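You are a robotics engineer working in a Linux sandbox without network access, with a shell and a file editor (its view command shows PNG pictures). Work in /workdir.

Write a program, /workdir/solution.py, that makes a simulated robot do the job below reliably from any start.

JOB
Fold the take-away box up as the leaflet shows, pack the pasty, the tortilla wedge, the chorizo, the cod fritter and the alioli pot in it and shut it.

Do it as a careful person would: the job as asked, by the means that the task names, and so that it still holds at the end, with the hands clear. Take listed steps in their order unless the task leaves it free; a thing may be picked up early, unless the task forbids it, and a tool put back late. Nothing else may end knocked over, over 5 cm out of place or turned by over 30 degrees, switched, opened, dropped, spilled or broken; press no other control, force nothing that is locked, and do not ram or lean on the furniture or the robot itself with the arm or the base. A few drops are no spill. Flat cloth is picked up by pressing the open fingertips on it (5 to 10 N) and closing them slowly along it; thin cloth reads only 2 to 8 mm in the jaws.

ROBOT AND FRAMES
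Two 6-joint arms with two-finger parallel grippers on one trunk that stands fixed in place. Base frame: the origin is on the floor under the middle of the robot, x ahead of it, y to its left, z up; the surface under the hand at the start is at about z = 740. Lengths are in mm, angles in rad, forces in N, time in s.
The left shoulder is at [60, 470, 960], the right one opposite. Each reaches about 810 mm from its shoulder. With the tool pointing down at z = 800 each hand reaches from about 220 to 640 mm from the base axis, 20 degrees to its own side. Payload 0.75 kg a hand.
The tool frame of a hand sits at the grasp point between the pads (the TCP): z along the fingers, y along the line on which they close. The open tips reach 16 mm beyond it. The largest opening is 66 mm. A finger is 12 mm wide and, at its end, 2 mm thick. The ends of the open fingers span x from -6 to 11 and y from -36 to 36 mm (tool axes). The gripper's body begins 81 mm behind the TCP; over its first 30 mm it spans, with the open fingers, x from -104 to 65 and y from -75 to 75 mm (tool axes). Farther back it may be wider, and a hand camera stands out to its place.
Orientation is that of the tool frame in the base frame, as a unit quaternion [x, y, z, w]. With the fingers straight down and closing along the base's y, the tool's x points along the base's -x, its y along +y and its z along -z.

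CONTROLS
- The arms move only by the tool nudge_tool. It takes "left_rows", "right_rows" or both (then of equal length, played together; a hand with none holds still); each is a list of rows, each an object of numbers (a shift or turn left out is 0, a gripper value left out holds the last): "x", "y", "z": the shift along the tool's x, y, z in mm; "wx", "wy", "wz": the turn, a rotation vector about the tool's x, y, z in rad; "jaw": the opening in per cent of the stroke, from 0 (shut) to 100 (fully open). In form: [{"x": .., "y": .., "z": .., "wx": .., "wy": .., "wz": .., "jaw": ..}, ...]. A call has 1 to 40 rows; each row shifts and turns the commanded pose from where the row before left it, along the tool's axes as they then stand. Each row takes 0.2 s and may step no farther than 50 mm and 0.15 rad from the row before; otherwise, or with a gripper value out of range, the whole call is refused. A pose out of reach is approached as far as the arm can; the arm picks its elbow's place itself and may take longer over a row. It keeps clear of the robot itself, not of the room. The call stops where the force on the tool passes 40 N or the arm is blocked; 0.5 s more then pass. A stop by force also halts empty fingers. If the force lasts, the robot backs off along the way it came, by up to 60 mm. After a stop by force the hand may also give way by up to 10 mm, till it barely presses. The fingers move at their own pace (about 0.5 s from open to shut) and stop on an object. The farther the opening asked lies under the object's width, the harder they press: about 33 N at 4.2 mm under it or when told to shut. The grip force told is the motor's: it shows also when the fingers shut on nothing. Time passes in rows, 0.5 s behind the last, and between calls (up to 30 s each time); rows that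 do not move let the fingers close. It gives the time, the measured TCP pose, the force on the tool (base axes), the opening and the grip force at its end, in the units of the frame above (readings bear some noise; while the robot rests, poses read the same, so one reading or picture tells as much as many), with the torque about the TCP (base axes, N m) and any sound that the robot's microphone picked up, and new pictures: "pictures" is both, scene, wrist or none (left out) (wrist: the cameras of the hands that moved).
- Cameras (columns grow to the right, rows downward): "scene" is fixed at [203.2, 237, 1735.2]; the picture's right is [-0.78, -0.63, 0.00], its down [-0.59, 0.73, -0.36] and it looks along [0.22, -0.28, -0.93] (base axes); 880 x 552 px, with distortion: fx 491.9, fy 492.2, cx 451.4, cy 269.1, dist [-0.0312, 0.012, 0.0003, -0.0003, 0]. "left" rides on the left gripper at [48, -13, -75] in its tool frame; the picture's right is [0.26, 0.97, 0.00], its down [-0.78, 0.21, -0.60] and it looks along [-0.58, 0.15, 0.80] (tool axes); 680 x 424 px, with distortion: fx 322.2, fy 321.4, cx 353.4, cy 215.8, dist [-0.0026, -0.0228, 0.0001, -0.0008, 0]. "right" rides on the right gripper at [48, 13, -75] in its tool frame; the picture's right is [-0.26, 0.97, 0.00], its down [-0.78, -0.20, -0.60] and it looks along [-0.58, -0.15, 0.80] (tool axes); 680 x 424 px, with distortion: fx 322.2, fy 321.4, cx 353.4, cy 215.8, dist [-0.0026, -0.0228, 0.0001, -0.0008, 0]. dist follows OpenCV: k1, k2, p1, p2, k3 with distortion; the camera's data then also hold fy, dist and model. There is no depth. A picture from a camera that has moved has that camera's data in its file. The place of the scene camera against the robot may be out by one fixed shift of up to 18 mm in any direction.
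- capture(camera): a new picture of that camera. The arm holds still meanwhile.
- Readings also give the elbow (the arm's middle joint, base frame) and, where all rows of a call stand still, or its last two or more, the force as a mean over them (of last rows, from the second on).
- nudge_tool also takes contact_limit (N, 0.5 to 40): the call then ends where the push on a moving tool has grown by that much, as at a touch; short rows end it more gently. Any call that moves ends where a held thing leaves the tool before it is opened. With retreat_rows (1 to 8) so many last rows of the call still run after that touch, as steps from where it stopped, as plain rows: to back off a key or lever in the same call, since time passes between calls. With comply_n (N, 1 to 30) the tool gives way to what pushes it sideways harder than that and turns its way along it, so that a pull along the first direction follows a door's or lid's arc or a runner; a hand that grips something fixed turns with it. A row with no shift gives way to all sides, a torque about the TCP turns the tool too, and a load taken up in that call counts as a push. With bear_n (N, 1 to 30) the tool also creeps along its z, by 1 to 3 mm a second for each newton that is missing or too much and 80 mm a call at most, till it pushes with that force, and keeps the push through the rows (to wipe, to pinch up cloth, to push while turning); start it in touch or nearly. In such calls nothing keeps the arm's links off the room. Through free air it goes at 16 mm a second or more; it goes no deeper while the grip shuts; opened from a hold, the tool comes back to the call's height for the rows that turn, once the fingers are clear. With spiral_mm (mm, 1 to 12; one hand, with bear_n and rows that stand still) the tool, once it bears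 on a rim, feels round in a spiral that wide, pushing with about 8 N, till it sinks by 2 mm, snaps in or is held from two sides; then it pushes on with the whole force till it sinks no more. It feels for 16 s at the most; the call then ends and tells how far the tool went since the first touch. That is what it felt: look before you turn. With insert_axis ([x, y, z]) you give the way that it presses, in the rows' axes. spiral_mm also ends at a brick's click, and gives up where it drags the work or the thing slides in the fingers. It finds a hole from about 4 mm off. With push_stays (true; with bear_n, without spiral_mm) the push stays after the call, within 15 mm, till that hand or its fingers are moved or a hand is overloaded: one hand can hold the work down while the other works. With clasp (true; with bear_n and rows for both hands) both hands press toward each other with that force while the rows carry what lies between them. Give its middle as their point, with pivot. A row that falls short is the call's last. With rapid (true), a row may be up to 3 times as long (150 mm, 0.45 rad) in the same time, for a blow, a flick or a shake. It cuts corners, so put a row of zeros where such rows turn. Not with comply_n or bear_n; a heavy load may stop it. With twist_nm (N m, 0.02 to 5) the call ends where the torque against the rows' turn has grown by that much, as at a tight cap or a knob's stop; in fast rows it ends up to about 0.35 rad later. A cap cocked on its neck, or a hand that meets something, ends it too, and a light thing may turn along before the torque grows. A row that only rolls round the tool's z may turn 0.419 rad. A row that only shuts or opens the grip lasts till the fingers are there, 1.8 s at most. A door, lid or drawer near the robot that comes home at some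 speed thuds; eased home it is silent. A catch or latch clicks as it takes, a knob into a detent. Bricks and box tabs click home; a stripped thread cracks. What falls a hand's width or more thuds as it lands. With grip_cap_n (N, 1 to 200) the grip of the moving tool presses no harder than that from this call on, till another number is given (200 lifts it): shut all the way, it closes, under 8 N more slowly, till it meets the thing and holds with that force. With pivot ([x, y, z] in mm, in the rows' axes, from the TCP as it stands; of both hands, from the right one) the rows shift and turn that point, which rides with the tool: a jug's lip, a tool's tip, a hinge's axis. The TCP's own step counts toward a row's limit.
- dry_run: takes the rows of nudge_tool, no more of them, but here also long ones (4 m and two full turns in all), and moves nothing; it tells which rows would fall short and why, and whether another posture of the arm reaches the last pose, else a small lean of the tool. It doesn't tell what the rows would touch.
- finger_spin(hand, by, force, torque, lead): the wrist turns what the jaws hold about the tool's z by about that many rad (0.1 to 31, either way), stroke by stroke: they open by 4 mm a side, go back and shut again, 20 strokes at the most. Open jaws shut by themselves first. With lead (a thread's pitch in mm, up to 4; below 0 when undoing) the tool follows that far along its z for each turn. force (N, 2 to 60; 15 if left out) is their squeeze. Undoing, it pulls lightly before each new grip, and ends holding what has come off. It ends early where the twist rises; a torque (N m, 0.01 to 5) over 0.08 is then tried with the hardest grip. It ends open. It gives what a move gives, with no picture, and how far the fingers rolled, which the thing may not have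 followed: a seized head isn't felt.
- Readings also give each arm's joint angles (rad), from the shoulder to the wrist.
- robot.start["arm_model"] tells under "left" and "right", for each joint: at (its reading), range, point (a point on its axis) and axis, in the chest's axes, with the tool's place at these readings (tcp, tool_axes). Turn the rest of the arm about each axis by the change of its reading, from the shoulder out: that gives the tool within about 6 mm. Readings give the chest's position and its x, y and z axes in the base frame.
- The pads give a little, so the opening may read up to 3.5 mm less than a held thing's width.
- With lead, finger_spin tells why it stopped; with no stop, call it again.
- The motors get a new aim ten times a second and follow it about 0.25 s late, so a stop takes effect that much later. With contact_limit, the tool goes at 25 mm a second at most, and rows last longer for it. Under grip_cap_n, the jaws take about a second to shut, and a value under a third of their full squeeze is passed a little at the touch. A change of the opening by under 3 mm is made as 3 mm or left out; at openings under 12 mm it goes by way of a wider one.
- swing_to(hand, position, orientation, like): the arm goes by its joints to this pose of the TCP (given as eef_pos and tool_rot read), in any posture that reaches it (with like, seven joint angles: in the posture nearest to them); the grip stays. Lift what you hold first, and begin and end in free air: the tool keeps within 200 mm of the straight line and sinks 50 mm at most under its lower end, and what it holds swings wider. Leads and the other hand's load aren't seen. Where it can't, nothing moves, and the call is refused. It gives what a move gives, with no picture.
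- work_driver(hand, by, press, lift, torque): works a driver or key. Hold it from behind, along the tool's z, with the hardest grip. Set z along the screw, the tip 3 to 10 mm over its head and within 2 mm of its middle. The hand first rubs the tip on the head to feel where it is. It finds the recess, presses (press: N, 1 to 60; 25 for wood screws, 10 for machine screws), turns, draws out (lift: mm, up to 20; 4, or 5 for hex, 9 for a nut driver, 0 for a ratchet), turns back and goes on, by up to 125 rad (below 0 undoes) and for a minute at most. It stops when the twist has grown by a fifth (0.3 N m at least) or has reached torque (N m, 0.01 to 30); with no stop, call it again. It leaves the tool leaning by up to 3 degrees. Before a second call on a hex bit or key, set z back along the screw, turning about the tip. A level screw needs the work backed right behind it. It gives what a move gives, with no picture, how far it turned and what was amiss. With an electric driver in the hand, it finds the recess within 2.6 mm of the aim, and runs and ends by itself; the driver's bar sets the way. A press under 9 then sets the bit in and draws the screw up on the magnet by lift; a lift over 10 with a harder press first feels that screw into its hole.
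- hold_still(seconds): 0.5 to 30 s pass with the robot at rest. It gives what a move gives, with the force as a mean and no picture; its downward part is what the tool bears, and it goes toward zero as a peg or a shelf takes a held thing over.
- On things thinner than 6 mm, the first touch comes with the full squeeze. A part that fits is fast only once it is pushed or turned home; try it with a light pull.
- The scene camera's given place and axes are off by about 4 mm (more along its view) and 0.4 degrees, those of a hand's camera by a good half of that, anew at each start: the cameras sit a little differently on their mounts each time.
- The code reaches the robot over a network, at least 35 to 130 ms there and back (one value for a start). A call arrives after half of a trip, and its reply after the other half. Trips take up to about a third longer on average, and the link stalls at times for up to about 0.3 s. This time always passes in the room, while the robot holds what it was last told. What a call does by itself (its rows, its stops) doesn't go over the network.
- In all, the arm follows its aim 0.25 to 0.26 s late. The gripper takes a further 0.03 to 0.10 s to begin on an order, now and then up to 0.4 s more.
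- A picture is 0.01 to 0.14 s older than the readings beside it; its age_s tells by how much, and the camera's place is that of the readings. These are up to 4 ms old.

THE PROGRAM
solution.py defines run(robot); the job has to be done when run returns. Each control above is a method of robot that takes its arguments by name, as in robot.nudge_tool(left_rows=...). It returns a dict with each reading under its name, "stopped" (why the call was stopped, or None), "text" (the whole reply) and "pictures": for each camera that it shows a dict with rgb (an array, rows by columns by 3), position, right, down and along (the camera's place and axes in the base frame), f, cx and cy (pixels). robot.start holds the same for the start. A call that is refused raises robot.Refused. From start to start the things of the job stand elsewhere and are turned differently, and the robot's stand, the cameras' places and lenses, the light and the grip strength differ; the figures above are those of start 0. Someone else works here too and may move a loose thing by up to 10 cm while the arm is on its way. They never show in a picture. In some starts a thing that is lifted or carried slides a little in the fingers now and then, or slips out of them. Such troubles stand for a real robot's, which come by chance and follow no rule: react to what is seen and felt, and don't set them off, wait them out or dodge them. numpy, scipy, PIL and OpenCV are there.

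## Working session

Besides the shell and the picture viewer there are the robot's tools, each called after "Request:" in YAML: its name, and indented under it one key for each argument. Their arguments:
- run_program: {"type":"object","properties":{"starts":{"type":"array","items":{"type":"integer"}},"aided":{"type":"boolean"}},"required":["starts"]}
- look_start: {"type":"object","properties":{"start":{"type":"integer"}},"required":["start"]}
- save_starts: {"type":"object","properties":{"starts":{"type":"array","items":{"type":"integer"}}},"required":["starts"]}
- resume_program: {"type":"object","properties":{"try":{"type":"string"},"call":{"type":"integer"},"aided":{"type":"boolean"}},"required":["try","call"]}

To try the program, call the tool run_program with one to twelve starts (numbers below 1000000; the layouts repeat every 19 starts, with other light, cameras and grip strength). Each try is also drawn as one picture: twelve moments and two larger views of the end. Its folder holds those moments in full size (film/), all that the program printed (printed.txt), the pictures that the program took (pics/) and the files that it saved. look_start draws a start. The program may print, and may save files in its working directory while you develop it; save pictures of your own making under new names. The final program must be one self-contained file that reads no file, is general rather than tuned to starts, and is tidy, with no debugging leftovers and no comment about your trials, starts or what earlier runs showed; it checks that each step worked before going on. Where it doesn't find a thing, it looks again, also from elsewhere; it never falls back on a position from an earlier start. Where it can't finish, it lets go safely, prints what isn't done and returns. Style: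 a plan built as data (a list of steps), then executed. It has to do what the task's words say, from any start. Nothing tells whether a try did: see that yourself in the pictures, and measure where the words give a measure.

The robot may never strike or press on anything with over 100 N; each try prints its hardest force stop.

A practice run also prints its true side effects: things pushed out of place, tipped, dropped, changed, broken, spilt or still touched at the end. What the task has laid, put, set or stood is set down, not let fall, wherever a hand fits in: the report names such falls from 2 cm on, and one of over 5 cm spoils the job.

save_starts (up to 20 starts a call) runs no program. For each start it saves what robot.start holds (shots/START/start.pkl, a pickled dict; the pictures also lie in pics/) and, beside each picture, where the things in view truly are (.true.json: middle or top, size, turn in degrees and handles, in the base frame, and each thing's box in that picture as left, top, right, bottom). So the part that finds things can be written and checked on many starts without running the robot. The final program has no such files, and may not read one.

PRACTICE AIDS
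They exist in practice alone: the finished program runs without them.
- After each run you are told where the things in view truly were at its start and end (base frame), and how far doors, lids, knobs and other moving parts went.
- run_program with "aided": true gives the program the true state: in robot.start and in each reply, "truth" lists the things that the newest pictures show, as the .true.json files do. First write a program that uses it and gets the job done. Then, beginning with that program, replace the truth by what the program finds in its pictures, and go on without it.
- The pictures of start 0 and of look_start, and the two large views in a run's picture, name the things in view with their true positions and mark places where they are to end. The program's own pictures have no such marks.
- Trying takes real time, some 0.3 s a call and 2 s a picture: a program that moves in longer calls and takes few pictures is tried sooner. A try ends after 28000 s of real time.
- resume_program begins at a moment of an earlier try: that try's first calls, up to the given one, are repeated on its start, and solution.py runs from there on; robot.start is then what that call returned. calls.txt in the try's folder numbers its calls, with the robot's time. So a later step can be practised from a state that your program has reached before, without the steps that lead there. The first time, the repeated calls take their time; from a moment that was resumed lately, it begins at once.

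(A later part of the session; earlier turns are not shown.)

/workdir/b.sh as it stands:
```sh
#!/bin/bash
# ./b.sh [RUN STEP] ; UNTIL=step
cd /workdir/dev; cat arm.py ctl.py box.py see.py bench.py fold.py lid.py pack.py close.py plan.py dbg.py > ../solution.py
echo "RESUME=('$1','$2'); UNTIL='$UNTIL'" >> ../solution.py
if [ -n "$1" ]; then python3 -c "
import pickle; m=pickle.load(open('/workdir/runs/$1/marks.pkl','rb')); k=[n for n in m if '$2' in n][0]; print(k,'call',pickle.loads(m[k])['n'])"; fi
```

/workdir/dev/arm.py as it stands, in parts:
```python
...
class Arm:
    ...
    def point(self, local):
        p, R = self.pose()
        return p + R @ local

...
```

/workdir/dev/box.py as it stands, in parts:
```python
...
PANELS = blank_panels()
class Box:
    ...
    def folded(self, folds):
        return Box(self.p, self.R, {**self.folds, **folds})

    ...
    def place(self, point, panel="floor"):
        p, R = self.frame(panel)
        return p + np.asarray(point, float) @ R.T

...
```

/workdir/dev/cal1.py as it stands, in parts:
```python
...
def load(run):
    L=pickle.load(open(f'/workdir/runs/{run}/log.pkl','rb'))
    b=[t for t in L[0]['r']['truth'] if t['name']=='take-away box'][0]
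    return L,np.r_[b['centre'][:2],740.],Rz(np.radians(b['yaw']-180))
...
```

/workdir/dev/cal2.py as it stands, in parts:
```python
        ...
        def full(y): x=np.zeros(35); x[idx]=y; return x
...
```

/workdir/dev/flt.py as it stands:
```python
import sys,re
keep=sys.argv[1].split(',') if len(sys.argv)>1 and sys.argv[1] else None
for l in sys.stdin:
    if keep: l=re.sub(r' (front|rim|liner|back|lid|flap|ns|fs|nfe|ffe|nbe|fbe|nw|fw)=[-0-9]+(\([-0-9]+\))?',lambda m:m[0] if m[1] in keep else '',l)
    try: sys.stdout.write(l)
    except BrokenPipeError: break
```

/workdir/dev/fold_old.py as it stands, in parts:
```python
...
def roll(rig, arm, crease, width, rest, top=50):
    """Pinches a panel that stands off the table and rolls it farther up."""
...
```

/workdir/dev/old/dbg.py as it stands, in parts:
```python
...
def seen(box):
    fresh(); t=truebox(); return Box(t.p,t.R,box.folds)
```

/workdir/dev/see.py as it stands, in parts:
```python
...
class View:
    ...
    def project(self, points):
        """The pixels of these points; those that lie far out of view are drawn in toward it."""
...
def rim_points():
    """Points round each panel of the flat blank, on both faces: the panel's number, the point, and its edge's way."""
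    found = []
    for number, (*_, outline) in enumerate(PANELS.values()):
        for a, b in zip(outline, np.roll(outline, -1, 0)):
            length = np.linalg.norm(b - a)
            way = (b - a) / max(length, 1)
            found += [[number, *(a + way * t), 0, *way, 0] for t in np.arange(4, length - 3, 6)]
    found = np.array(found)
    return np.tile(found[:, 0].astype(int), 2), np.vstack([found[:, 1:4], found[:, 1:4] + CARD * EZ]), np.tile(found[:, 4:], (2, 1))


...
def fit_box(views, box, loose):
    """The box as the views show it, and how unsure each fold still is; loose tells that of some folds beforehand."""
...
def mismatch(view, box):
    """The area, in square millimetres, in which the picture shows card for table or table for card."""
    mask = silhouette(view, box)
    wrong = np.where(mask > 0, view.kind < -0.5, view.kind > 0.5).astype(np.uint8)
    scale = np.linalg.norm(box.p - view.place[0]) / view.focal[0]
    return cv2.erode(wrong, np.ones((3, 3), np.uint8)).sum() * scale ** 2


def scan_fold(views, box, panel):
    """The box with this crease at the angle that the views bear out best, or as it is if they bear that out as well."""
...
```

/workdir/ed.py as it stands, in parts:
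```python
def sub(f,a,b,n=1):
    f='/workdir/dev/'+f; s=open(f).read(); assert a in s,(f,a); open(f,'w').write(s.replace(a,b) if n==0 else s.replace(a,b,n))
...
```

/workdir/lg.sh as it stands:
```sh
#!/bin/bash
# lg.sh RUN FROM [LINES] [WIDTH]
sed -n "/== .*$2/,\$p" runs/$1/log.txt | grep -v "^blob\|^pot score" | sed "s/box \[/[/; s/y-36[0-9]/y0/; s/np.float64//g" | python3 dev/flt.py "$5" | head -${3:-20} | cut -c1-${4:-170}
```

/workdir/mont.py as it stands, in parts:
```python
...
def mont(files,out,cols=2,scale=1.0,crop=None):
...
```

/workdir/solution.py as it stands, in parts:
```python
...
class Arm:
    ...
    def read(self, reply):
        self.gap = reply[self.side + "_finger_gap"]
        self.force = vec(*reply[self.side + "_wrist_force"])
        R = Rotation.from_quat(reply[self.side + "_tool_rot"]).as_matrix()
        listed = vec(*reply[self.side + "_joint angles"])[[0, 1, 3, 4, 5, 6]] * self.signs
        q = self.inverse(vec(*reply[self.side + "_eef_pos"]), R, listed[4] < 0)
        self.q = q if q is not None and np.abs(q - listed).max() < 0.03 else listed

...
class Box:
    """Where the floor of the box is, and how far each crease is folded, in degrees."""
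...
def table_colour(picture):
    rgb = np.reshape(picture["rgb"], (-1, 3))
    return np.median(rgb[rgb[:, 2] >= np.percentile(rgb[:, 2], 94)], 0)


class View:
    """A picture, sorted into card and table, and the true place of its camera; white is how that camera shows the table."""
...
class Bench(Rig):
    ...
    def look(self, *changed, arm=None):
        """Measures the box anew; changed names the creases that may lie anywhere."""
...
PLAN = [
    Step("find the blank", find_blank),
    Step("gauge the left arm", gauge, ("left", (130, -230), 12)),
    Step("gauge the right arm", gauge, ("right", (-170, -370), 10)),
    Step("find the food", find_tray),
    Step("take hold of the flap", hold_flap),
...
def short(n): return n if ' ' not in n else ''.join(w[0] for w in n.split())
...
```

```bash
cd /workdir && for s in 16 7 12; do echo "--- $s"; ./lg.sh 079_start$s "pack the pasty" 22 200 x; done; cat runs/079_start*/printed.txt | cut -c1-250
```

```text
--- 16
== pack the pasty #318 t=984 real=1704
Style(flip=0, lean=0, turns=(180, 0)) 1.0
  down #326 [376, 23, 741] y-181 t0 | gap 53.5 F [1 0 4] gf 0 err [0 0 0]
  shut #327 [376, 23, 741] y-181 t0 | gap 37.8 F [-1 -2  5] gf 4 err [ 0 -1 -1]
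   STOP #328 stopped in row 4 (right hand): the held thing left the tool; the commanded pose is now the measured one
TROUBLE stopped in row 4 (right hand): the held thing left the tool; the commanded pose is now the measured one
  look #342 523/0 [376.7  26.9] 179.1 d [0.7 3.9] 0.1
Style(flip=0, lean=0, turns=(180, 0)) 1.0
  down #349 [376, 23, 741] y-181 t0 | gap 54.0 F [1 2 4] gf 0 err [ 0 -2  1]
  shut #350 [376, 23, 741] y-181 t0 | gap 37.2 F [-2 -2  5] gf 4 err [-1 -2  0]
   STOP #351 stopped in row 4 (right hand): the held thing left the tool; the commanded pose is now the measured one
TROUBLE stopped in row 4 (right hand): the held thing left the tool; the commanded pose is now the measured one
  look #365 527/0 [376.7  26.8] 179.0 d [0.7 3.8] 0.0
Style(flip=0, lean=0, turns=(180, 0)) 1.0
  down #372 [376, 23, 741] y-181 t0 | gap 54.0 F [-1  0  4] gf 0 err [-1 -2  1]
  shut #373 [376, 23, 741] y-181 t0 | gap 37.5 F [2 1 3] gf 4 err [-1 -2  0]
   STOP #374 stopped in row 3 (right hand): the held thing left the tool; the commanded pose is now the measured one
TROUBLE stopped in row 3 (right hand): the held thing left the tool; the commanded pose is now the measured one
--- 7
== pack the pasty #338 t=1032 real=1651
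Style(flip=0, lean=0, turns=(0, 0)) 1.0
  down #346 [370, 23, 741] y-182 t0 | gap 54.0 F [0 1 4] gf 0 err [-2  0  0]
  shut #347 [370, 23, 741] y-182 t0 | gap 36.9 F [0 1 3] gf 4 err [-3  0  0]
   STOP #348 stopped in row 4 (right hand): the held thing left the tool; the commanded pose is now the measured one
TROUBLE stopped in row 4 (right hand): the held thing left the tool; the commanded pose is now the measured one
  look #361 633/0 [376.9  24.8] 178.0 d [6.9 1.8] -0.0
Style(flip=0, lean=0, turns=(0, 0)) 1.0
  down #368 [370, 23, 741] y-182 t0 | gap 53.8 F [2 0 4] gf 0 err [-1  0  0]
  shut #369 [370, 23, 741] y-182 t0 | gap 37.4 F [1 0 3] gf 4 err [-2  0 -1]
   STOP #370 stopped in row 3 (right hand): the held thing left the tool; the commanded pose is now the measured one
TROUBLE stopped in row 3 (right hand): the held thing left the tool; the commanded pose is now the measured one
  look #383 639/0 [376.9  24.9] 177.9 d [6.9 1.9] -0.1
Style(flip=0, lean=0, turns=(0, 0)) 1.0
  down #390 [370, 23, 741] y-182 t0 | gap 54.5 F [-3 -2 17] gf 2 err [-3 -1  2]
  shut #391 [370, 23, 741] y-182 t0 | gap 36.3 F [-3 -1 15] gf 2 err [-3  0  2]
   STOP #392 stopped in row 3 (right hand): the held thing left the tool; the commanded pose is now the measured one
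TROUBLE stopped in row 3 (right hand): the held thing left the tool; the commanded pose is now the measured one
--- 12
== pack the pasty #320 t=980 real=1592
Style(flip=0, lean=0, turns=(0, 0)) 0.9106743524838705
  down #327 [372, 24, 741] y-182 t0 | gap 54.0 F [1 1 4] gf 0 err [-1  1  0]
  shut #328 [372, 24, 741] y-182 t0 | gap 36.8 F [-1  0  4] gf 4 err [-2  0 -1]
   STOP #329 stopped in row 4 (right hand): the held thing left the tool; the commanded pose is now the measured one
TROUBLE stopped in row 4 (right hand): the held thing left the tool; the commanded pose is now the measured one
  look #342 570/3 [376.4  26.9] 178.4 d [4.4 2.9] 0.4
Style(flip=180, lean=0, turns=(0, 0)) 0.9231831086191175
  down #349 [372, 24, 741] y-182 t0 | gap 54.0 F [1 0 4] gf 0 err [ 1 -1  1]
  shut #350 [372, 24, 741] y-182 t0 | gap 36.2 F [-1 -1  4] gf 4 err [ 0 -2  0]
   STOP #351 stopped in row 4 (right hand): the held thing left the tool; the commanded pose is now the measured one
TROUBLE stopped in row 4 (right hand): the held thing left the tool; the commanded pose is now the measured one
  look #364 571/1 [376.4  26.7] 178.3 d [4.4 2.7] 0.3
Style(flip=0, lean=0, turns=(0, 0)) 0.8972839532124975
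  down #372 [372, 24, 741] y-182 t0 | gap 54.0 F [2 1 4] gf 0 err [0 0 0]
  shut #373 [372, 24, 741] y-182 t0 | gap 36.5 F [2 1 5] gf 5 err [ 0  0 -1]
   STOP #374 stopped in row 3 (right hand): the held thing left the tool; the commanded pose is now the measured one
TROUBLE stopped in row 3 (right hand): the held thing left the tool; the commanded pose is now the measured one
fold the flap | the flap stands at 98 degrees; the left hand has no hold on the flap; the left hand has no hold on the flap;
GAVE UP
real 1740 s
pack the tortilla wedge | the tortilla wedge is not to be seen in the box;
ALL DONE
real 2020 s
take hold of the flap | the finger slips off the flap;
roll the front wall over the ears | the front stands at 47 degrees;
pack the alioli pot | the alioli pot is no longer there;
ALL DONE
real 2083 s
pack the pasty | stopped in row 4 (right hand): the held thing left the tool; t; stopped in row 4 (right hand): the held thing left the tool; t; stopped in row 3 (right hand): the held thing left the tool; t;
GAVE UP
real 1709 s
pack the pasty | stopped in row 4 (right hand): the held thing left the tool; t; stopped in row 4 (right hand): the held thing left the tool; t; stopped in row 3 (right hand): the held thing left the tool; t;
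GAVE UP
real 1815 s
fold up the near side | stopped in row 9 (left hand): the held thing left the tool; th;
fold the flap | the flap stands at 97 degrees;
ALL DONE
real 2163 s
pack the tortilla wedge | the tortilla wedge is not to be seen in the box;
ALL DONE
real 1986 s
draw the box near | the box has not come along;
pack the pasty | stopped in row 4 (right hand): the held thing left the tool; t; stopped in row 3 (right hand): the held thing left the tool; t; stopped in row 3 (right hand): the held thing left the tool; t;
GAVE UP
real 1767 s
```

```bash
cd /workdir && python3 - <<'E'
import json,glob
d=json.load(open(glob.glob('shots/7/pics/*scene.true.json')[0]))
d=d.get('things',d) if isinstance(d,dict) else d
for t in d:
    if 'box' not in t['name']: print({k:v for k,v in t.items() if k not in ('box',)})
E
ls runs/079_start7/ runs/079_start7/pics | head -30
```

```text
{'name': 'pasty', 'centre': [328.0, -305.0, 754.0], 'size': [72.0, 39.0, 20.0], 'yaw': -86.0, 'tilt': 0, 'foot_top_z': [744.0, 764.0]}
{'name': 'tortilla wedge', 'centre': [390.0, -305.0, 757.0], 'size': [79.0, 40.0, 26.0], 'yaw': -90.0, 'tilt': 0, 'foot_top_z': [744.0, 770.0]}
{'name': 'chorizo', 'centre': [452.0, -305.0, 756.0], 'size': [80.0, 27.0, 24.0], 'yaw': -96.0, 'tilt': 0, 'foot_top_z': [744.0, 768.0]}
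{'name': 'cod fritter', 'centre': [510.0, -305.0, 758.0], 'size': [56.0, 41.0, 28.0], 'yaw': -82.0, 'tilt': 0, 'foot_top_z': [744.0, 772.0]}
{'name': 'alioli pot', 'centre': [572.0, -305.0, 759.0], 'size': [49.0, 49.0, 31.0], 'yaw': -90.0, 'tilt': 0, 'foot_top_z': [744.0, 775.0]}
{'name': 'black order tray', 'centre': [450.0, -305.0, 746.0], 'size': [130.0, 320.0, 12.0], 'yaw': -90.0, 'tilt': 0, 'foot_top_z': [740.0, 752.0]}
runs/079_start7/:
calls.txt
film
film.png
log.pkl
log.txt
looks.pkl
marks.pkl
pics
printed.txt
solution.py

runs/079_start7/pics:
000_left.json
000_left.png
000_right.json
000_right.png
000_scene.json
000_scene.png
005_left.json
005_left.png
009_left.json
009_left.png
012_left.json
012_left.png
015_left.json
015_left.png
018_left.json
018_left.png
021_left.json
```

```bash
cd /workdir && ls runs/079_start7/pics/*right.png | tail -12; cat mont.py; grep -n "food\|pasty" runs/079_start7/log.txt | tail -12 | cut -c1-260
```

```text
runs/079_start7/pics/343_right.png
runs/079_start7/pics/346_right.png
runs/079_start7/pics/358_right.png
runs/079_start7/pics/361_right.png
runs/079_start7/pics/364_right.png
runs/079_start7/pics/376_right.png
runs/079_start7/pics/379_right.png
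runs/079_start7/pics/381_right.png
runs/079_start7/pics/402_right.png
runs/079_start7/pics/404_right.png
runs/079_start7/pics/424_right.png
runs/079_start7/pics/426_right.png
import sys
from PIL import Image, ImageDraw
def mont(files,out,cols=2,scale=1.0,crop=None):
    ims=[Image.open(f).convert('RGB') if isinstance(f,str) else Image.fromarray(f) for f in files]
    if crop: ims=[i.crop(crop) for i in ims]
    ims=[i.resize((int(i.width*scale),int(i.height*scale)),Image.LANCZOS) for i in ims]
    w=max(i.width for i in ims); h=max(i.height for i in ims)
    W=Image.new('RGB',(w*cols,h*((len(ims)+cols-1)//cols)))
    for k,i in enumerate(ims):
        ImageDraw.Draw(i).text((3,3),files[k].split('/')[-1][:-4] if isinstance(files[k],str) else str(k),fill=(255,255,0))
        W.paste(i,((k%cols)*w,(k//cols)*h))
    W.save(out)
if __name__=='__main__':
    mont(sys.argv[3:],'/workdir/view/a.png',int(sys.argv[1]),float(sys.argv[2]))
151:  food alioli pot [ 579.9 -303. ] 90 d [7.9 2. ] 0 z 759
160:  food alioli pot [341.6  76.6] 90 d [6.6 1.6] -43 z 758
162:blob 81 38 0.66 tortilla wedge 0; blob 79 26 0.17 chorizo 0; blob 55 39 0.52 cod fritter 0;   food cod fritter [ 517.6 -303. ] 97 d [7.6 2. ] -1 z 758
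164:blob 53 39 0.52 cod fritter 1; blob 45 28 0.17 chorizo 48;   food cod fritter [ 517.7 -303. ] 99 d [7.7 2. ] 1 z 758
172:blob 54 40 0.52 cod fritter 0;   food cod fritter [419.  75.] 87 d [7. 2.] 1 z 757
173:== pack the pasty #338 t=1032 real=1651
174:blob 83 39 0.67 tortilla wedge 1; blob 82 29 0.16 chorizo 1; blob 69 39 0.56 pasty 1;   food pasty [ 334.9 -304. ] 93 d [6.9 1. ] -1 z 754
176:blob 69 39 0.56 pasty 1; blob 59 34 0.67 cod fritter 9;   food pasty [ 335.7 -301.9] 95 d [7.7 3.1] 1 z 754
182:blob 84 39 0.67 tortilla wedge 1; blob 82 28 0.16 chorizo 1; blob 70 39 0.56 pasty 0;   food pasty [ 333.2 -305. ] 95 d [7.2 1. ] -0 z 754
184:blob 68 39 0.56 pasty 1; blob 59 35 0.67 cod fritter 9;   food pasty [ 333.3 -303.3] 95 d [7.3 2.7] -0 z 754
190:blob 84 38 0.67 tortilla wedge 1; blob 83 28 0.16 chorizo 1; blob 70 39 0.56 pasty 0;   food pasty [ 331.2 -305.4] 95 d [7.2 1.6] -0 z 754
192:blob 69 39 0.56 pasty 1; blob 58 33 0.67 cod fritter 10;   food pasty [ 331.4 -304. ] 96 d [7.4 3. ] 1 z 754
```

```bash
cd /workdir && python3 mont.py 2 1.0 runs/079_start7/pics/376_right.png runs/079_start7/pics/379_right.png runs/079_start7/pics/381_right.png runs/079_start7/pics/343_right.png
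```

```text
(no output)
```

View /workdir/view/a.png

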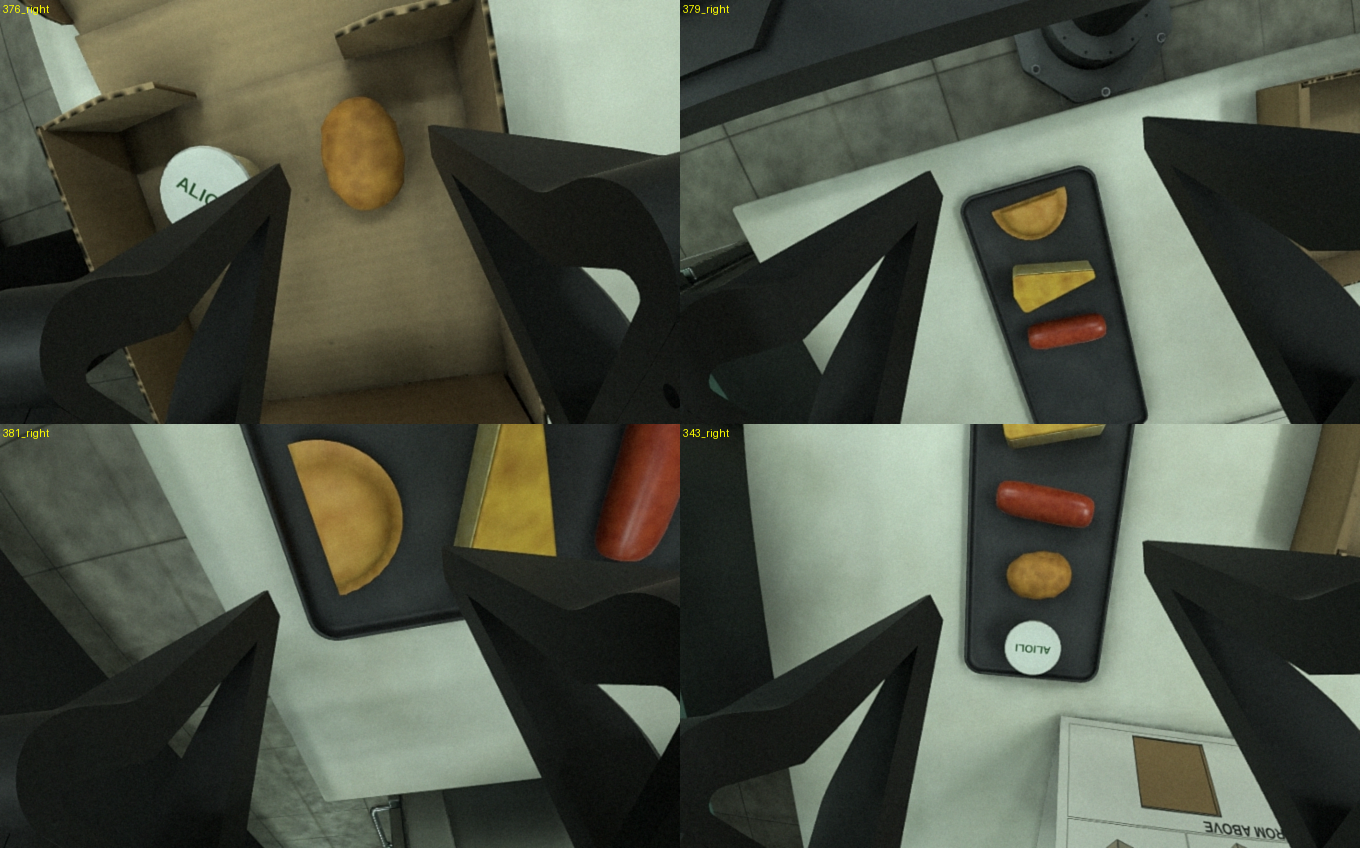

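```bash
cd /workdir && for s in 079_start1 079_start2 079_start3 079_start11 078_start5; do echo "--- $s"; ./lg.sh $s "pack the alioli" 70 200 x | grep "==\|shut\|lifted\|set\|Style" | sed 's/#[0-9]* \[[^]]*\] y-[0-9]* t[0-9]* //' | awk '/==/{printf "\n%s ",$4} /Style/{printf "%s %s %s %s|",$1,$2,$3,$4} /shut|lifted|set/{printf " %s %s gf%s;",$1,$4,$(NF-4)}' | cut -c1-230; done
```

```text
--- 079_start1

alioli Style(flip=180, lean=18, turns=(-90, -45))| shut 43.5 gf3; lifted 43.5 gf3; set 43.5 gf3;
cod Style(flip=0, lean=25, turns=(0, 0))| shut 35.4 gferr; lifted 35.4 gferr; set 35.4 gf2;
pasty Style(flip=0, lean=0, turns=(0, 0))| shut 37.4 gf4; lifted 37.4 gferr; set 37.4 gf4;
tortilla Style(flip=180, lean=10, turns=(0, 0))| shut 30.9 gf4; lifted 30.9 gferr; set 30.9 gf4;
chorizo Style(flip=0, lean=10, turns=(0, 0))| shut 25.8 gf4; lifted 25.8 gferr; set 25.8 gf4;
box  == box gfthe;
--- 079_start2

alioli Style(flip=180, lean=18, turns=(-75, -45))| shut 42.0 gferr; lifted 42.0 gferr; set 42.0 gf4;
cod Style(flip=0, lean=25, turns=(0, 0))| shut 36.0 gferr; lifted 36.0 gferr; set 36.0 gf2;
pasty Style(flip=180, lean=0, turns=(0, 0))| shut 37.8 gferr; lifted 37.4 gferr; set 37.4 gf3;
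tortilla Style(flip=0, lean=10, turns=(0, 0))| shut 32.2 gf4; lifted 32.2 gf4; set 32.2 gf4;
chorizo Style(flip=0, lean=10, turns=(0, 0))| shut 25.5 gferr; lifted 25.5 gferr; set 25.5 gferr;
box  == box gfthe;
--- 079_start3

alioli Style(flip=180, lean=18, turns=(-90, -45))| shut 43.4 gf3; lifted 43.4 gf3; set 43.4 gf3;
cod Style(flip=0, lean=25, turns=(0, 0))| shut 35.7 gferr; lifted 35.7 gf1; set 35.7 gf2;
pasty Style(flip=0, lean=0, turns=(0, 0))| shut 38.1 gf4; lifted 38.1 gferr; set 38.1 gferr;
tortilla Style(flip=180, lean=10, turns=(0, 0))| shut 31.0 gf2; lifted 30.9 gferr; set 30.9 gf3;
chorizo Style(flip=0, lean=10, turns=(0, 0))| shut 25.9 gf4; lifted 25.9 gferr; set 25.9 gf4;
box  == box gfthe;
--- 079_start11

alioli Style(flip=180, lean=18, turns=(-90, -45))|Style(flip=180, lean=18, turns=(-90, -45))| shut 45.0 gf3; lifted 44.9 gf4; set 44.2 gf2;
cod Style(flip=0, lean=25, turns=(0, 0))| shut 36.3 gferr; lifted 35.2 gf3; set 35.2 gf2;
pasty Style(flip=0, lean=0, turns=(0, 0))| shut 37.9 gf4; lifted 37.9 gf4; set 37.9 gf4;
tortilla Style(flip=180, lean=10, turns=(0, 0))| shut 31.0 gf2; lifted 31.0 gf2; set 30.3 gf3;
chorizo Style(flip=0, lean=10, turns=(0, 0))| shut 26.2 gf2; lifted 26.2 gf3; set 26.2 gf2;
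box  == box gfthe;
--- 078_start5

alioli Style(flip=0, lean=18, turns=(-90, -40))| shut 43.7 gf2; lifted 43.0 gf4; set 42.9 gferr;
cod Style(flip=0, lean=25, turns=(0, 0))| shut 32.2 gferr; lifted 32.2 gferr; set 32.2 gf5;
pasty Style(flip=0, lean=0, turns=(0, 0))| shut 37.8 gf4; lifted 37.8 gferr; set 37.8 gferr;
tortilla Style(flip=0, lean=10, turns=(0, 0))| shut 31.2 gf4; lifted 31.2 gf4; set 31.2 gferr;
chorizo Style(flip=0, lean=10, turns=(0, 0))| shut 26.3 gf4; lifted 26.3 gf5; set 26.3 gf4;
box  == box gfthe;
```

```bash
cd /workdir && cat ed.py && cat > dev/v5.py <<'E'
"""Offline test of look(): python3 v5.py RUN.. ; compares fold errors of the present solution.py with those logged."""
import pickle,sys,json,glob,os,numpy as np
from PIL import Image
ns={}; exec(open('/workdir/solution.py').read(),ns); globals().update(ns)
for k in('say','note','report','tell'): ns[k]=lambda *a,**k:None
def pic(f):
    d=json.load(open(f[:-3]+'json')); d['rgb']=np.array(Image.open(f).convert('RGB')); return d
def cases(run):
    D=f'/workdir/runs/{run}/'; log=pickle.load(open(D+'log.pkl','rb')); looks=pickle.load(open(D+'looks.pkl','rb'))
    ids=sorted({os.path.basename(f).split('_')[0] for f in glob.glob(D+'pics/*.png')},key=int)[1:]
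    ns_=[i+1 for i,(name,k,r) in enumerate(log) if 'pictures' in k or name=='capture']; assert len(ids)==len(ns_),(len(ids),len(ns_))
    at=dict(zip(ns_,ids)); white={c:table_colour(pic(D+f'pics/000_{c}.png')) for c in('left','scene')}
    marks={k:pickle.loads(v)['n'] for k,v in pickle.load(open(D+'marks.pkl','rb')).items()}
    for j,(n,p,R,f,P,Q,F,places,truth,t) in enumerate(looks):
        step=[s for s in PLAN if s.name in marks and marks[s.name]<n][-1]
        yield n,step,Box(p,R,f),Box(P,Q,F),(lambda n=n,places=places:[View(pic(D+f'pics/{at[n]}_{c}.png'),pl,white[c]) for c,pl in zip(('left','scene'),places)]),truth,t,marks
if __name__=='__main__':
    for run in sys.argv[1:]:
        out=[]
        for n,step,before,after,views,truth,t,marks in cases(run):
            bad={k:(before.folds.get(k,0),v,truth[k]) for k,v in after.folds.items() if k in truth and abs(v-truth[k])>7 and abs(v-before.folds.get(k,0))>3}
            if bad: out.append(f'#{n} '+' '.join(f'{short(k)} {a:.0f}>{b:.0f}({c:.0f})' for k,(a,b,c) in bad.items()))
        print(run,'; '.join(out))
E
cd dev && python3 v5.py 079_start{0,1,16,2,3,7,11,12} 078_start5 | cut -c1-700
```

```text
def sub(f,a,b,n=1):
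    f='/workdir/dev/'+f; s=open(f).read(); assert a in s,(f,a); open(f,'w').write(s.replace(a,b) if n==0 else s.replace(a,b,n))
def between(f,a,b,new):
    f='/workdir/dev/'+f; s=open(f).read(); i=s.index(a); j=s.index(b,i) if b else len(s); open(f,'w').write(s[:i]+new+s[j:])
079_start0 #302 flap 76>98(78); #312 flap 98>121(78); #332 flap 121>135(73)
079_start1 
079_start16 
079_start2 #103 ns 0>11(18); #247 back 22>26(19) lid 24>18(29); #311 flap 76>97(77); #321 flap 97>114(77); #334 flap 76>90(81); #450 lid 90>86(94)
079_start3 
079_start7 
079_start11 
079_start12 
078_start5 
```

```bash
cd /workdir/dev && cat > v6.py <<'E'
from v5 import *
sys.path.insert(0,'/workdir'); from mont import mont
def draw(view,box,col,im=None):
    im=np.ascontiguousarray(np.clip(view.colour*200,0,255).astype(np.uint8)) if im is None else im
    for name,(*_,c) in PANELS.items():
        px=view.project(box.place(np.c_[c,np.full(len(c),1.5)],name)); cv2.polylines(im,[np.round(px*8).astype(np.int32)],True,col,1,cv2.LINE_AA,3)
    return im
if __name__=='__main__':
    ims=[]
    for a in sys.argv[1:]:
        run,k=a.split('#')
        for n,step,before,after,views,truth,t,marks in cases(run):
            if n==int(k):
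                vs=views(); T=after.folded(truth)
                for v in vs:
                    im=draw(v,T,(0,255,0),draw(v,after,(255,0,0))); c=v.project(after.place((0,-150,40))).astype(int); x0,y0=np.clip(c-(200,160),0,None); ims.append(im[y0:y0+320,x0:x0+400])
                print([[round(mismatch(v,after.folded({'flap':f}))) for f in(0,40,60,70,80,90,100,120)] for v in vs]); break
    mont(ims,'/workdir/view/a.png',2,1.5)
E
python3 v6.py 079_start0#302 079_start2#311
```

```text
[[37555, 21019, 7722, 4063, 4063, 4063, 4063, 4063], [14565, 10996, 9379, 9379, 9379, 9379, 9379, 9379]]
[[34388, 12003, 642, 642, 642, 642, 642, 642], [13974, 12206, 11971, 11971, 11971, 11971, 11971, 11971]]
```

View /workdir/view/a.png

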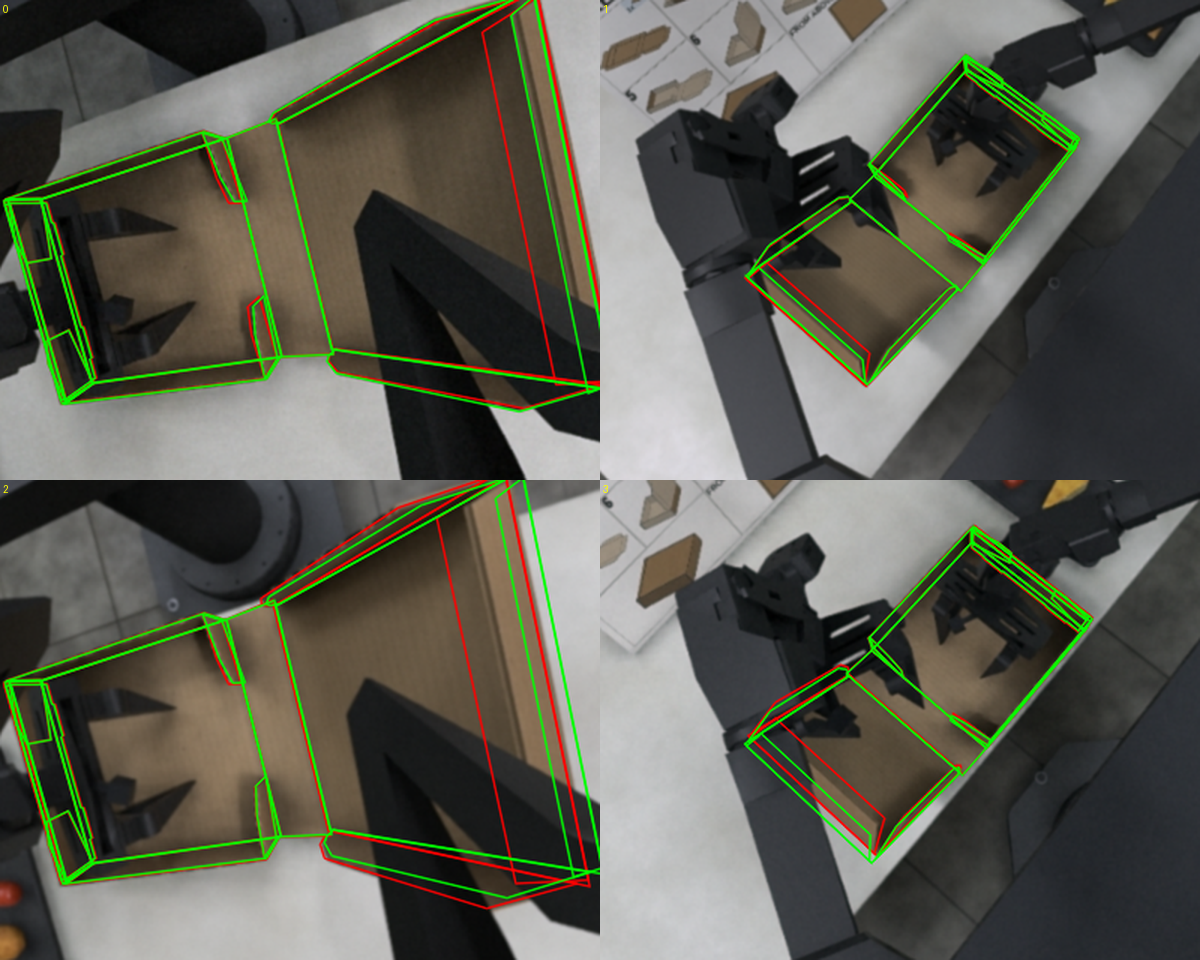

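```bash
cd /workdir && python3 - <<'E'
from ed import *
sub('see.py','''    for number, (*_, outline) in enumerate(PANELS.values()):
        for a, b in zip(outline, np.roll(outline, -1, 0)):
            length = np.linalg.norm(b - a)
            way = (b - a) / max(length, 1)
''','''    for number, (parent, point, out, outline) in enumerate(PANELS.values()):
        for a, b in zip(outline, np.roll(outline, -1, 0)):
            if parent and abs(((a + b) / 2 - point[:2]) @ out[:2]) < 1:
                continue  # the edge along its own crease tells nothing of a panel
            length = np.linalg.norm(b - a)
            way = (b - a) / max(length, 1)
''')
E
./b.sh; cd dev; cat > v7.py <<'E'
from v5 import *
for run in sys.argv[1:]:
    old=[];new=[];po=[];pn=[];out=[];seen=set()
    for n,step,before,after,views,truth,t,marks in cases(run):
        if n in seen: continue
        seen.add(n); vs=views(); changed=list(step.folds) if n==max(k for k in [n]+[m for m in marks.values() if m==n]) and n in marks.values() else []
        loose=dict.fromkeys(changed,10); box=fit_box(vs,before,loose)[0]
        for p in changed: box=fit_box(vs,scan_fold(vs,box,p),loose)[0]
        ks=[k for k in after.folds if k in truth and k in box.folds]
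        old+=[after.folds[k]-truth[k] for k in ks]; new+=[box.folds[k]-truth[k] for k in ks]; po.append(np.linalg.norm(after.p-box.p))
        bad=[k for k in ks if abs(box.folds[k]-truth[k])>7 and abs(box.folds[k]-before.folds.get(k,0))>3]
        if bad: out.append(f'#{n} '+' '.join(f'{short(k)} {before.folds.get(k,0):.0f}>{box.folds[k]:.0f}({truth[k]:.0f})' for k in bad))
    print(run,'mean abs old %.2f new %.2f'%(np.mean(np.abs(old)),np.mean(np.abs(new))),'pos change max %.1f'%max(po),'; '.join(out))
E
(python3 v7.py 079_start0 079_start1 & python3 v7.py 079_start2 079_start7; wait) | cut -c1-400
```

```text
079_start0 mean abs old 3.03 new 2.76 pos change max 1.1 
079_start1 mean abs old 1.45 new 1.47 pos change max 0.9 
079_start2 mean abs old 2.81 new 2.68 pos change max 1.7 #247 back 22>28(19) lid 24>15(29); #258 lid 18>21(28)
079_start7 mean abs old 2.06 new 2.09 pos change max 0.8 
```

```bash
cd /workdir && for s in 2 11 1; do ./lg.sh 079_start$s "fold up the near side" 22 150 ns,fs | grep -v "rolled\|around\|look"| sed 's/ | gap/ gap/' | head -14; done
```

```text
== fold up the near side #82 t=273 real=347
  shut #90 [460, 318, 800] y-3 t25 ns=9 gap 5.9 F [-2  1  3] gf 21 err [ 1 -1 -1]
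  laid #91 [446, 317, 742] y-3 t0 ns=41 gap 6.3 F [-7  5 11] gf 21 err [ 0 -2  3]
   STOP #92 stopped in row 9 (left hand): the held thing left the tool; the commanded pose is now the measured one
TROUBLE stopped in row 9 (left hand): the held thing left the tool; the commanded pose is now the measured one
  shut #110 [440, 310, 801] y0 t25 ns=30 gap 2.1 F [ 2 -2  2] gf 21 err [-2  1 -1]
  laid #111 [427, 311, 742] y0 t0 ns=62 gap 2.4 F [-10   8  16] gf 21 err [-1  3  1]
  over #112 [428, 310, 741] y0 t0 ns=138 gap 2.1 F [-8  5 13] gf 21 err [1 2 3]
  free #115 [418, 315, 742] y0 t0 ns=79 gap 30.1 F [ 0 -1 -5] gf 0 err [ 0 -1 -1]
== fold up the far side #117 t=349 real=498
  shut #124 [373, 334, 783] y0 t27 fs=20 gap 4.2 F [ 4  0 -1] gf 21 err [-1 -5  2]
== fold up the near side #110 t=337 real=427
  shut #117 [444, 319, 801] y-1 t26 ns=18 gap 4.8 F [ 1 -2  2] gf 20 err [-1  1 -2]
  laid #118 [431, 319, 741] y-1 t0 ns=58 gap 3.4 F [-6  5  8] gf 20 err [1 2 0]
  over #119 [430, 320, 741] y-1 t0 ns=137 gap 2.2 F [-2  3 13] gf 20 err [5 2 3]
  free #122 [428, 320, 741] y-1 t0 ns=78 gap 30.1 F [ 1  0 -5] gf 0 err [ 0 -1  0]
== fold up the far side #124 t=376 real=502
  shut #131 [336, 339, 784] y-1 t26 fs=17 gap 5.5 F [8 0 1] gf 20 err [-1 -2  0]
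  laid #132 [348, 339, 742] y0 t0 fs=58 gap 3.6 F [3 1 8] gf 20 err [-1 -1  0]
  over #133 [354, 338, 741] y-1 t0 fs=138 gap 2.2 F [ 2 -1 10] gf 21 err [ 1 -2  3]
  free #136 [355, 339, 742] y-1 t0 fs=79 gap 30.1 F [ 0 -1 -6] gf 0 err [1 1 0]
== fold in the far back ear #138 t=412 real=572
Grip(panel='far back ear', spot=(126, -128), bearing=180, inner=1) 1
  over #144 [394, 334, 744] y-1 t1 fs=78 gap 3.0 F [-8  1  2] gf 20 err [ 1 -2  0]
== fold up the near side #82 t=288 real=367
  shut #90 [452, 316, 800] y-1 t26 ns=23 gap 3.1 F [0 1 2] gf 33 err [ 1 -1  1]
  laid #91 [437, 317, 741] y-1 t0 ns=63 gap 2.0 F [-7  7 13] gf 33 err [1 0 3]
  over #92 [437, 317, 741] y-1 t0 ns=138 gap 2.0 F [-5  3 10] gf 33 err [4 0 4]
  free #95 [437, 317, 741] y-1 t0 ns=79 gap 29.9 F [ 0  1 -6] gf 0 err [2 0 0]
== fold up the far side #97 t=329 real=452
  shut #104 [372, 336, 781] y0 t25 fs=23 gap 3.4 F [10  0  0] gf 33 err [ 1 -2  2]
  laid #105 [386, 335, 742] y0 t0 fs=63 gap 2.0 F [ 6  0 10] gf 33 err [ 2 -2  5]
  over #106 [395, 335, 741] y-1 t0 fs=139 gap 2.0 F [ 0  1 12] gf 33 err [ 4 -3  5]
  free #109 [395, 336, 741] y-1 t0 fs=80 gap 29.9 F [ 1  0 -6] gf 0 err [2 0 0]
== fold in the far back ear #111 t=364 real=528
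Grip(panel='far back ear', spot=(126, -128), bearing=180, inner=1) 1
  over #114 [402, 338, 743] y-2 t1 fs=79 gap 2.0 F [-10   3   4] gf 33 err [ 2 -1  1]
  free #116 [399, 337, 742] y-2 t0 fs=78 ns=78 gap 25.8 F [ 1 -1 -4] gf 0 err [ 3 -1  1]Exception ignored on flushing sys.stdout:
BrokenPipeError: [Errno 32] Broken pipe
```

```bash
cd /workdir && ./lg.sh 079_start11 "roll the front" 62 170 front,rim,liner | sed 's/ | gap/ gap/; s/#[0-9]* //' | grep -v "^  (80\|^  (77\|^  (90" | cut -c1-130; echo; ./lg.sh 079_start2 "roll the front" 40 170 front,rim,liner | sed 's/ | gap/ gap/; s/#[0-9]* //' | grep -v "^  (80\|^  (77\|^  (90" | cut -c1-130 | sed -n '7,24p'
```

```text
== roll the front wall over the ears t=573 real=900
  A [396, 296, 741] y-359 t0 rim=70 front=73 gap 66.0 F [ 0  4 -4] gf 0 err [ 1  2 -1]
  (58, 34, 2, 12, 8) [396, 296, 741] y-359 t0 liner=40 rim=78 front=91 gap 45.1 F [-7  4 17] gf 0 err [ 1 -3  0]
  (62, 25, -4, 16, 7) [396, 296, 741] y-359 t0 liner=37 rim=98 front=90 gap 40.6 F [-3  4  8] gf 2 err [-2 -2 -6]
  (68, 18, -7, 16, 6) [395, 296, 741] y-359 t0 liner=48 front=90 rim=98 gap 36.1 F [-5  3  8] gf 2 err [-3 -2 -6]
  (73, 12, -7, 14, 6) [395, 297, 741] y-359 t0 liner=54 front=90 rim=98 gap 31.6 F [3 0 6] gf 3 err [-2 -2 -6]
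  (74, 4, -7, 12, 6) [395, 297, 741] y-359 t0 liner=54 front=90 rim=98 gap 31.3 F [-5  2 22] gf 6 err [-2 -2  0]
  (82, 4, -7, 2, 4) [398, 297, 741] y0 t0 liner=61 front=90 rim=96 gap 27.1 F [ 2 -2  1] gf 16 err [ 0 -4  1]
  (93, 4, -7, 0, 3) [399, 299, 741] y0 t0 liner=67 front=90 rim=92 gap 25.6 F [ 4 -3  1] gf 18 err [ 2 -7  1]
  E [399, 300, 742] y0 t0 liner=79 front=90 rim=84 gap 22.9 F [-1  0  0] gf 15 err [ 2 -4  1]
  out [397, 315, 793] y0 t16 liner=66 front=88 rim=86 gap 30.1 F [ 0  0 -7] gf 2 err [ 1  1 -4]
scan front 56 10;  look 306/1 [395.  304.8] 0.9 d [ 2.  -1.2] -0.1 front=47 rim=79 liner=45
TROUBLE the front stands at 47 degrees
scan front 48 0;  look 411/0 [395.1 305.1] 0.8 d [ 2.1 -0.9] -0.2 front=49 rim=75 liner=43
  A [393, 304, 742] y-359 t0 liner=34 rim=59 front=78 gap 66.0 F [-1  2 -6] gf 0 err [ 0 -2 -2]
  (58, 34, 2, 12, 8) [393, 300, 741] y-359 t0 liner=50 rim=77 front=87 gap 44.9 F [-4  3  4] gf 1 err [-3 -4 -5]
  (62, 25, -4, 16, 7) [393, 301, 741] y-359 t0 liner=57 front=87 rim=80 gap 41.4 F [-4  2  4] gf 1 err [-4 -3 -8]
   STOP stopped in row 4 (left hand): the held thing left the tool; the commanded pose is now the measured one
  (68, 18, -7, 16, 6) [392, 301, 743] y-359 t1 liner=59 front=88 rim=87 gap 36.4 F [-1  2 -7] gf 4 err [-7 -3 -7]
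  (73, 12, -7, 14, 6) [393, 300, 742] y-359 t0 liner=66 front=88 rim=87 gap 31.6 F [-1  0  3] gf 4 err [-4 -4 -6]
  (74, 4, -7, 12, 6) [393, 300, 741] y-359 t0 liner=67 front=88 rim=88 gap 30.8 F [-7  2 20] gf 2 err [-5 -4  0]
  (82, 4, -7, 2, 4) [395, 301, 742] y0 t0 liner=69 front=89 rim=91 gap 25.3 F [ 1 -2 -5] gf 11 err [-2 -6  1]
  (93, 4, -7, 0, 3) [397, 303, 742] y0 t0 liner=103 front=90 rim=70 gap 15.1 F [ 5 -3 -2] gf 15 err [ 1 -5  2]
  E [397, 301, 742] y0 t0 front=90 liner=109 rim=71 gap 9.2 F [ 6 -2 -5] gf 20 err [ 1 -3  2]
   HEARD click, click
  out [397, 301, 742] y0 t0 rim=82 liner=98 front=90 gap 30.1 F [ 0  0 -4] gf 0 err [1 0 0]
scan front 88 0;  look 363/0 [399.  299.8] -0.1 d [ 2.  -1.2] -0.1 front=89 rim=80 liner=100
== click the tabs into their slots t=671 real=1135
scan front 88 0;  look 374/0 [398.7 299.6] -0.2 d [ 2.7 -1.4] -0.2 front=88 rim=83 liner=97
== fold up the back wall t=686 real=1168
  look 345/0 [392.9 145.8] 0.4 d [ 2.9 -1.2] 0.4 front=88 rim=83 liner=97
  pinned [391, 144, 741] y0 t0 liner=98 rim=82 gap 65.8 F [ 3 -3 21] gf 0 err [2 0 1]
  top [391, 144, 741] y0 t0 liner=98 rim=82 gap 2.2 F [-12 -13  -8] gf 20 err [-1  0 -5]
  down [391, 144, 741] y0 t0 liner=98 rim=82 gap 2.1 F [ 9  7 -2] gf 20 err [-1  0  0]
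  free [391, 144, 741] y0 t0 liner=98 rim=82 front=90 gap 66.0 F [ 0  0 -5] gf 0 err [2 0 3]
scan back 16 0;scan lid 24 0;  look 469/5 [392.9 143.5] 0.4 d [ 1.9 -0.5] 0.4 front=89 rim=81 liner=97
== turn the box toward the food t=731 real=1258
  shut [391, 144, 741] y0 t0 liner=98 rim=82 front=90 gap 2.1 F [-1  0  5] gf 20 err [ 0  1 -1]
  free [393, 34, 741] y-180 t0 rim=82 liner=98 front=90 gap 40.0 F [ 0 -1 -5] gf 0 err [ 0 -2  1]
scan lid 24 66;  look 475/0 [395.9  32.7] -179.8 d [ 2.9 -1.3] 0.2 front=90 rim=81 liner=97
== fold the near wing t=769 real=1311
  look 433/0 [395.7  33. ] -179.7 d [ 2.7 -1. ] 0.3 front=90(90) rim=81(82) liner=97(98)
ease 1.0 Grip(panel='near wing', spot=((-122.04716196264202), (-300.78370599535145)), bearing=75, inner=1) 132
  shut [393, 34, 741] y-180 t0 liner=98 front=90 rim=82 gap 1.9 F [-3  0  3] gf 20 err [-1 -3 -2]
  over [393, 34, 741] y-180 t0 liner=98 gap 2.2 F [13 -4 -6] gf 20 err [1 0 0]
  free [392, 34, 741] y-180 t0 liner=98 front=90 gap 30.1 F [ 1 -1 -5] gf 0 err [2 1 2]
scan nw 72 0;  look 411/0 [395.3  32. ] -179.5 d [ 3.3 -2. ] 0.5 front=90(90) rim=81(82) liner=97(98)
== press the crease of the near wing t=813 real=1385
   STOP stopped in row 28 (left hand): the held thing left the tool; the commanded pose is now the measured one
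  nipped [392, 34, 741] y-179 t0 liner=98 gap 13.0 F [ 6 -1  2] gf 3 err [4 1 1]

   STOP stopped in row 4 (left hand): the held thing left the tool; the commanded pose is now the measured one
  (73, 12, -7, 14, 6) [391, 293, 742] y-359 t0 liner=54 front=90 rim=98 gap 31.5 F [ 7 -1 -5] gf 5 err [-6 -2 -6]
  (74, 4, -7, 12, 6) [391, 293, 741] y-359 t0 liner=54 front=90 rim=98 gap 31.1 F [-11   3  26] gf 6 err [-5 -3  1]
  (82, 4, -7, 2, 4) [394, 291, 742] y-359 t0 liner=64 front=90 rim=94 gap 26.6 F [ 2 -3  0] gf 19 err [-1 -6  2]
  (93, 4, -7, 0, 3) [396, 295, 741] y0 t0 liner=75 front=90 rim=87 gap 24.1 F [ 5 -3  1] gf 18 err [ 1 -6  3]
  E [397, 293, 742] y0 t0 front=90 liner=109 rim=71 gap 9.4 F [ 2  0 -2] gf 15 err [ 1 -1  2]
  out [395, 295, 742] y-359 t0 rim=70 liner=108 front=90 gap 30.1 F [-1  0 -6] gf 0 err [2 0 0]
scan front 88 0;  look 256/58 [393.3 296.9] 1.2 d [-0.7  0.9] 0.2 front=88 rim=79 liner=100
scan front 88 0;  look 255/58 [393.3 296.9] 1.2 d [-0.7  0.9] 0.2 front=88 rim=79 liner=100
scan front 88 -12;  look 313/48 [392.3 298. ] 1.3 d [-0.7  1. ] 0.3 front=88 rim=79(70) liner=100
scan front 88 -12;  look 313/48 [392.3 298. ] 1.3 d [-0.7  1. ] 0.3 front=88 rim=79(70) liner=100
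scan front 88 0;  look 286/27 [391.5 299.6] 1.7 d [-0.5  1.6] 0.7 front=89 rim=79(70) liner=100(106)
== click the tabs into their slots t=612 real=1070
  cap6 [392, 299, 741] y-359 t0 liner=105 front=90 rim=70 gap 12.9 F [1 1 4] gf 5 err [-1  1  0]
  cap12 [391, 299, 741] y-359 t0 liner=107 front=90 rim=70 gap 11.2 F [1 1 4] gf 12 err [-2  1  0]
  down [391, 299, 741] y-359 t0 liner=108 front=90 rim=70 gap 10.8 F [-2  1 13] gf 10 err [-1  1  0]
  open [391, 299, 741] y-359 t0 liner=107 front=90 rim=70 gap 29.7 F [ 2 -1 -6] gf 0 err [2 1 0]
  cap6 [391, 298, 742] y-359 t0 liner=108 front=90 rim=70 gap 11.2 F [-1  1  0] gf 6 err [3 1 1]
```

```bash
cd /workdir && for s in 079_start{0,1,16,2,3,7,11,12} 078_start5; do echo -n "$s: "; sed -n '/== click/,/== fold up the back/p' runs/$s/log.txt | grep "cap\|down\|open\|HEARD" | sed 's/.*HEARD.*/CLICK/; s/^ *\([a-z0-9]*\) .* rim=\([0-9]*\).*gap \([0-9.]*\) .*gf \([0-9]*\).*/\1:\2,g\4/' | tr '\n' ' ' | cut -c1-260; echo; done; grep -c . /dev/null; for s in 079_start{0,1,16,2,3,7,11,12} 078_start5; do echo -n "$s: "; grep -o "look #[0-9]* [0-9]*/[0-9]*" runs/$s/log.txt | awk '{split($3,a,"/"); if (a[2]>0.06*a[1] || a[1]<150) printf "%s %s; ",$2,$3}'; echo; done
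```

```text
079_start0: cap6:79,g23 cap12:79,g23 CLICK down:80,g23 open:80,g0 

079_start1: cap6:77,g23 cap12:77,g23 down:77,g23 CLICK open:81,g0 

079_start16: cap6:70,g6 cap12:70,g10 down:70,g12 open:70,g0 cap6:70,g7 cap12:70,g11 down:78,g11 CLICK open:81,g0 

079_start2: cap6:70,g5 cap12:70,g12 down:70,g10 open:70,g0 cap6:70,g6 cap12:70,g10 down:70,g10 open:70,g0 cap6:70,g10 cap12:71,g14 down:78,g14 CLICK open:81,g0 

079_start3: cap6:70,g7 cap12:70,g11 down:70,g13 open:70,g0 cap6:70,g9 cap12:72,g16 down:77,g16 CLICK open:80,g0 

079_start7: 
079_start11: 
079_start12: 
078_start5: 
0
079_start0: 
079_start1: 
079_start16: 
079_start2: #206 256/58; #206 255/58; #208 313/48; #208 313/48; #211 286/27; #234 182/24; #234 182/23; #236 352/27; 
079_start3: 
079_start7: 
079_start11: 
079_start12: #193 303/51; #193 303/51; 
078_start5: 
```

```bash
cd /workdir/dev && python3 v6.py 079_start2#206 079_start12#193 >/dev/null; grep -B3 -A4 "look #193" ../runs/079_start12/log.txt | cut -c1-150 | head -9
```

```text
  (93, 4, -7, 0, 3) #189 box [396, 291, 741] y-360 t0 liner=99 front=90 flap=7 rim=81 ffe=90 nfe=90 lid=54 fs=89 ns=89 | gap 11.2 F [1 0 5] gf 2 err [
  E #190 box [396, 290, 741] y-360 t0 liner=99 front=90 flap=7 rim=82 ffe=90 nfe=90 lid=54 fs=89 ns=89 | gap 9.0 F [-1  2  7] gf 33 err [ 1 -3  2]
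  out #191 box [394, 291, 742] y-360 t0 flap=7 rim=82 liner=97 front=90 ffe=90 nfe=90 lid=54 fs=89 ns=89 | gap 30.0 F [ 0  0 -6] gf 0 err [0 1 1]
scan front 88 0;  look #193 303/51 [396.8 294.9] 0.8 d [2.8 2.9] 0.8 front=88 rim=80 liner=100 back=3(3) lid=54(54) flap=7(7) ns=89(89) nfe=87 nbe=90(
scan front 88 0;  look #193 303/51 [396.8 294.9] 0.8 d [2.8 2.9] 0.8 front=88 rim=80 liner=100 back=3(3) lid=54(54) flap=7(7) ns=89(89) nfe=87 nbe=90(
scan front 88 0;  look #195 504/5 [396.7 295.6] 0.9 d [3.7 2.6] 0.9 front=88 rim=80(82) liner=100 back=4(3) lid=53(54) flap=6(7) ns=89(89) nfe=87 nbe=
== click the tabs into their slots #195 t=590 real=938
scan front 88 0;  look #200 340/2 [395.4 296.7] 0.9 d [2.4 2.7] -0.1 front=88 rim=83 liner=97 back=4(3) lid=53(54) flap=7(7) ns=89(89) nfe=90 nbe=90(8
== fold up the back wall #200 t=604 real=966
```

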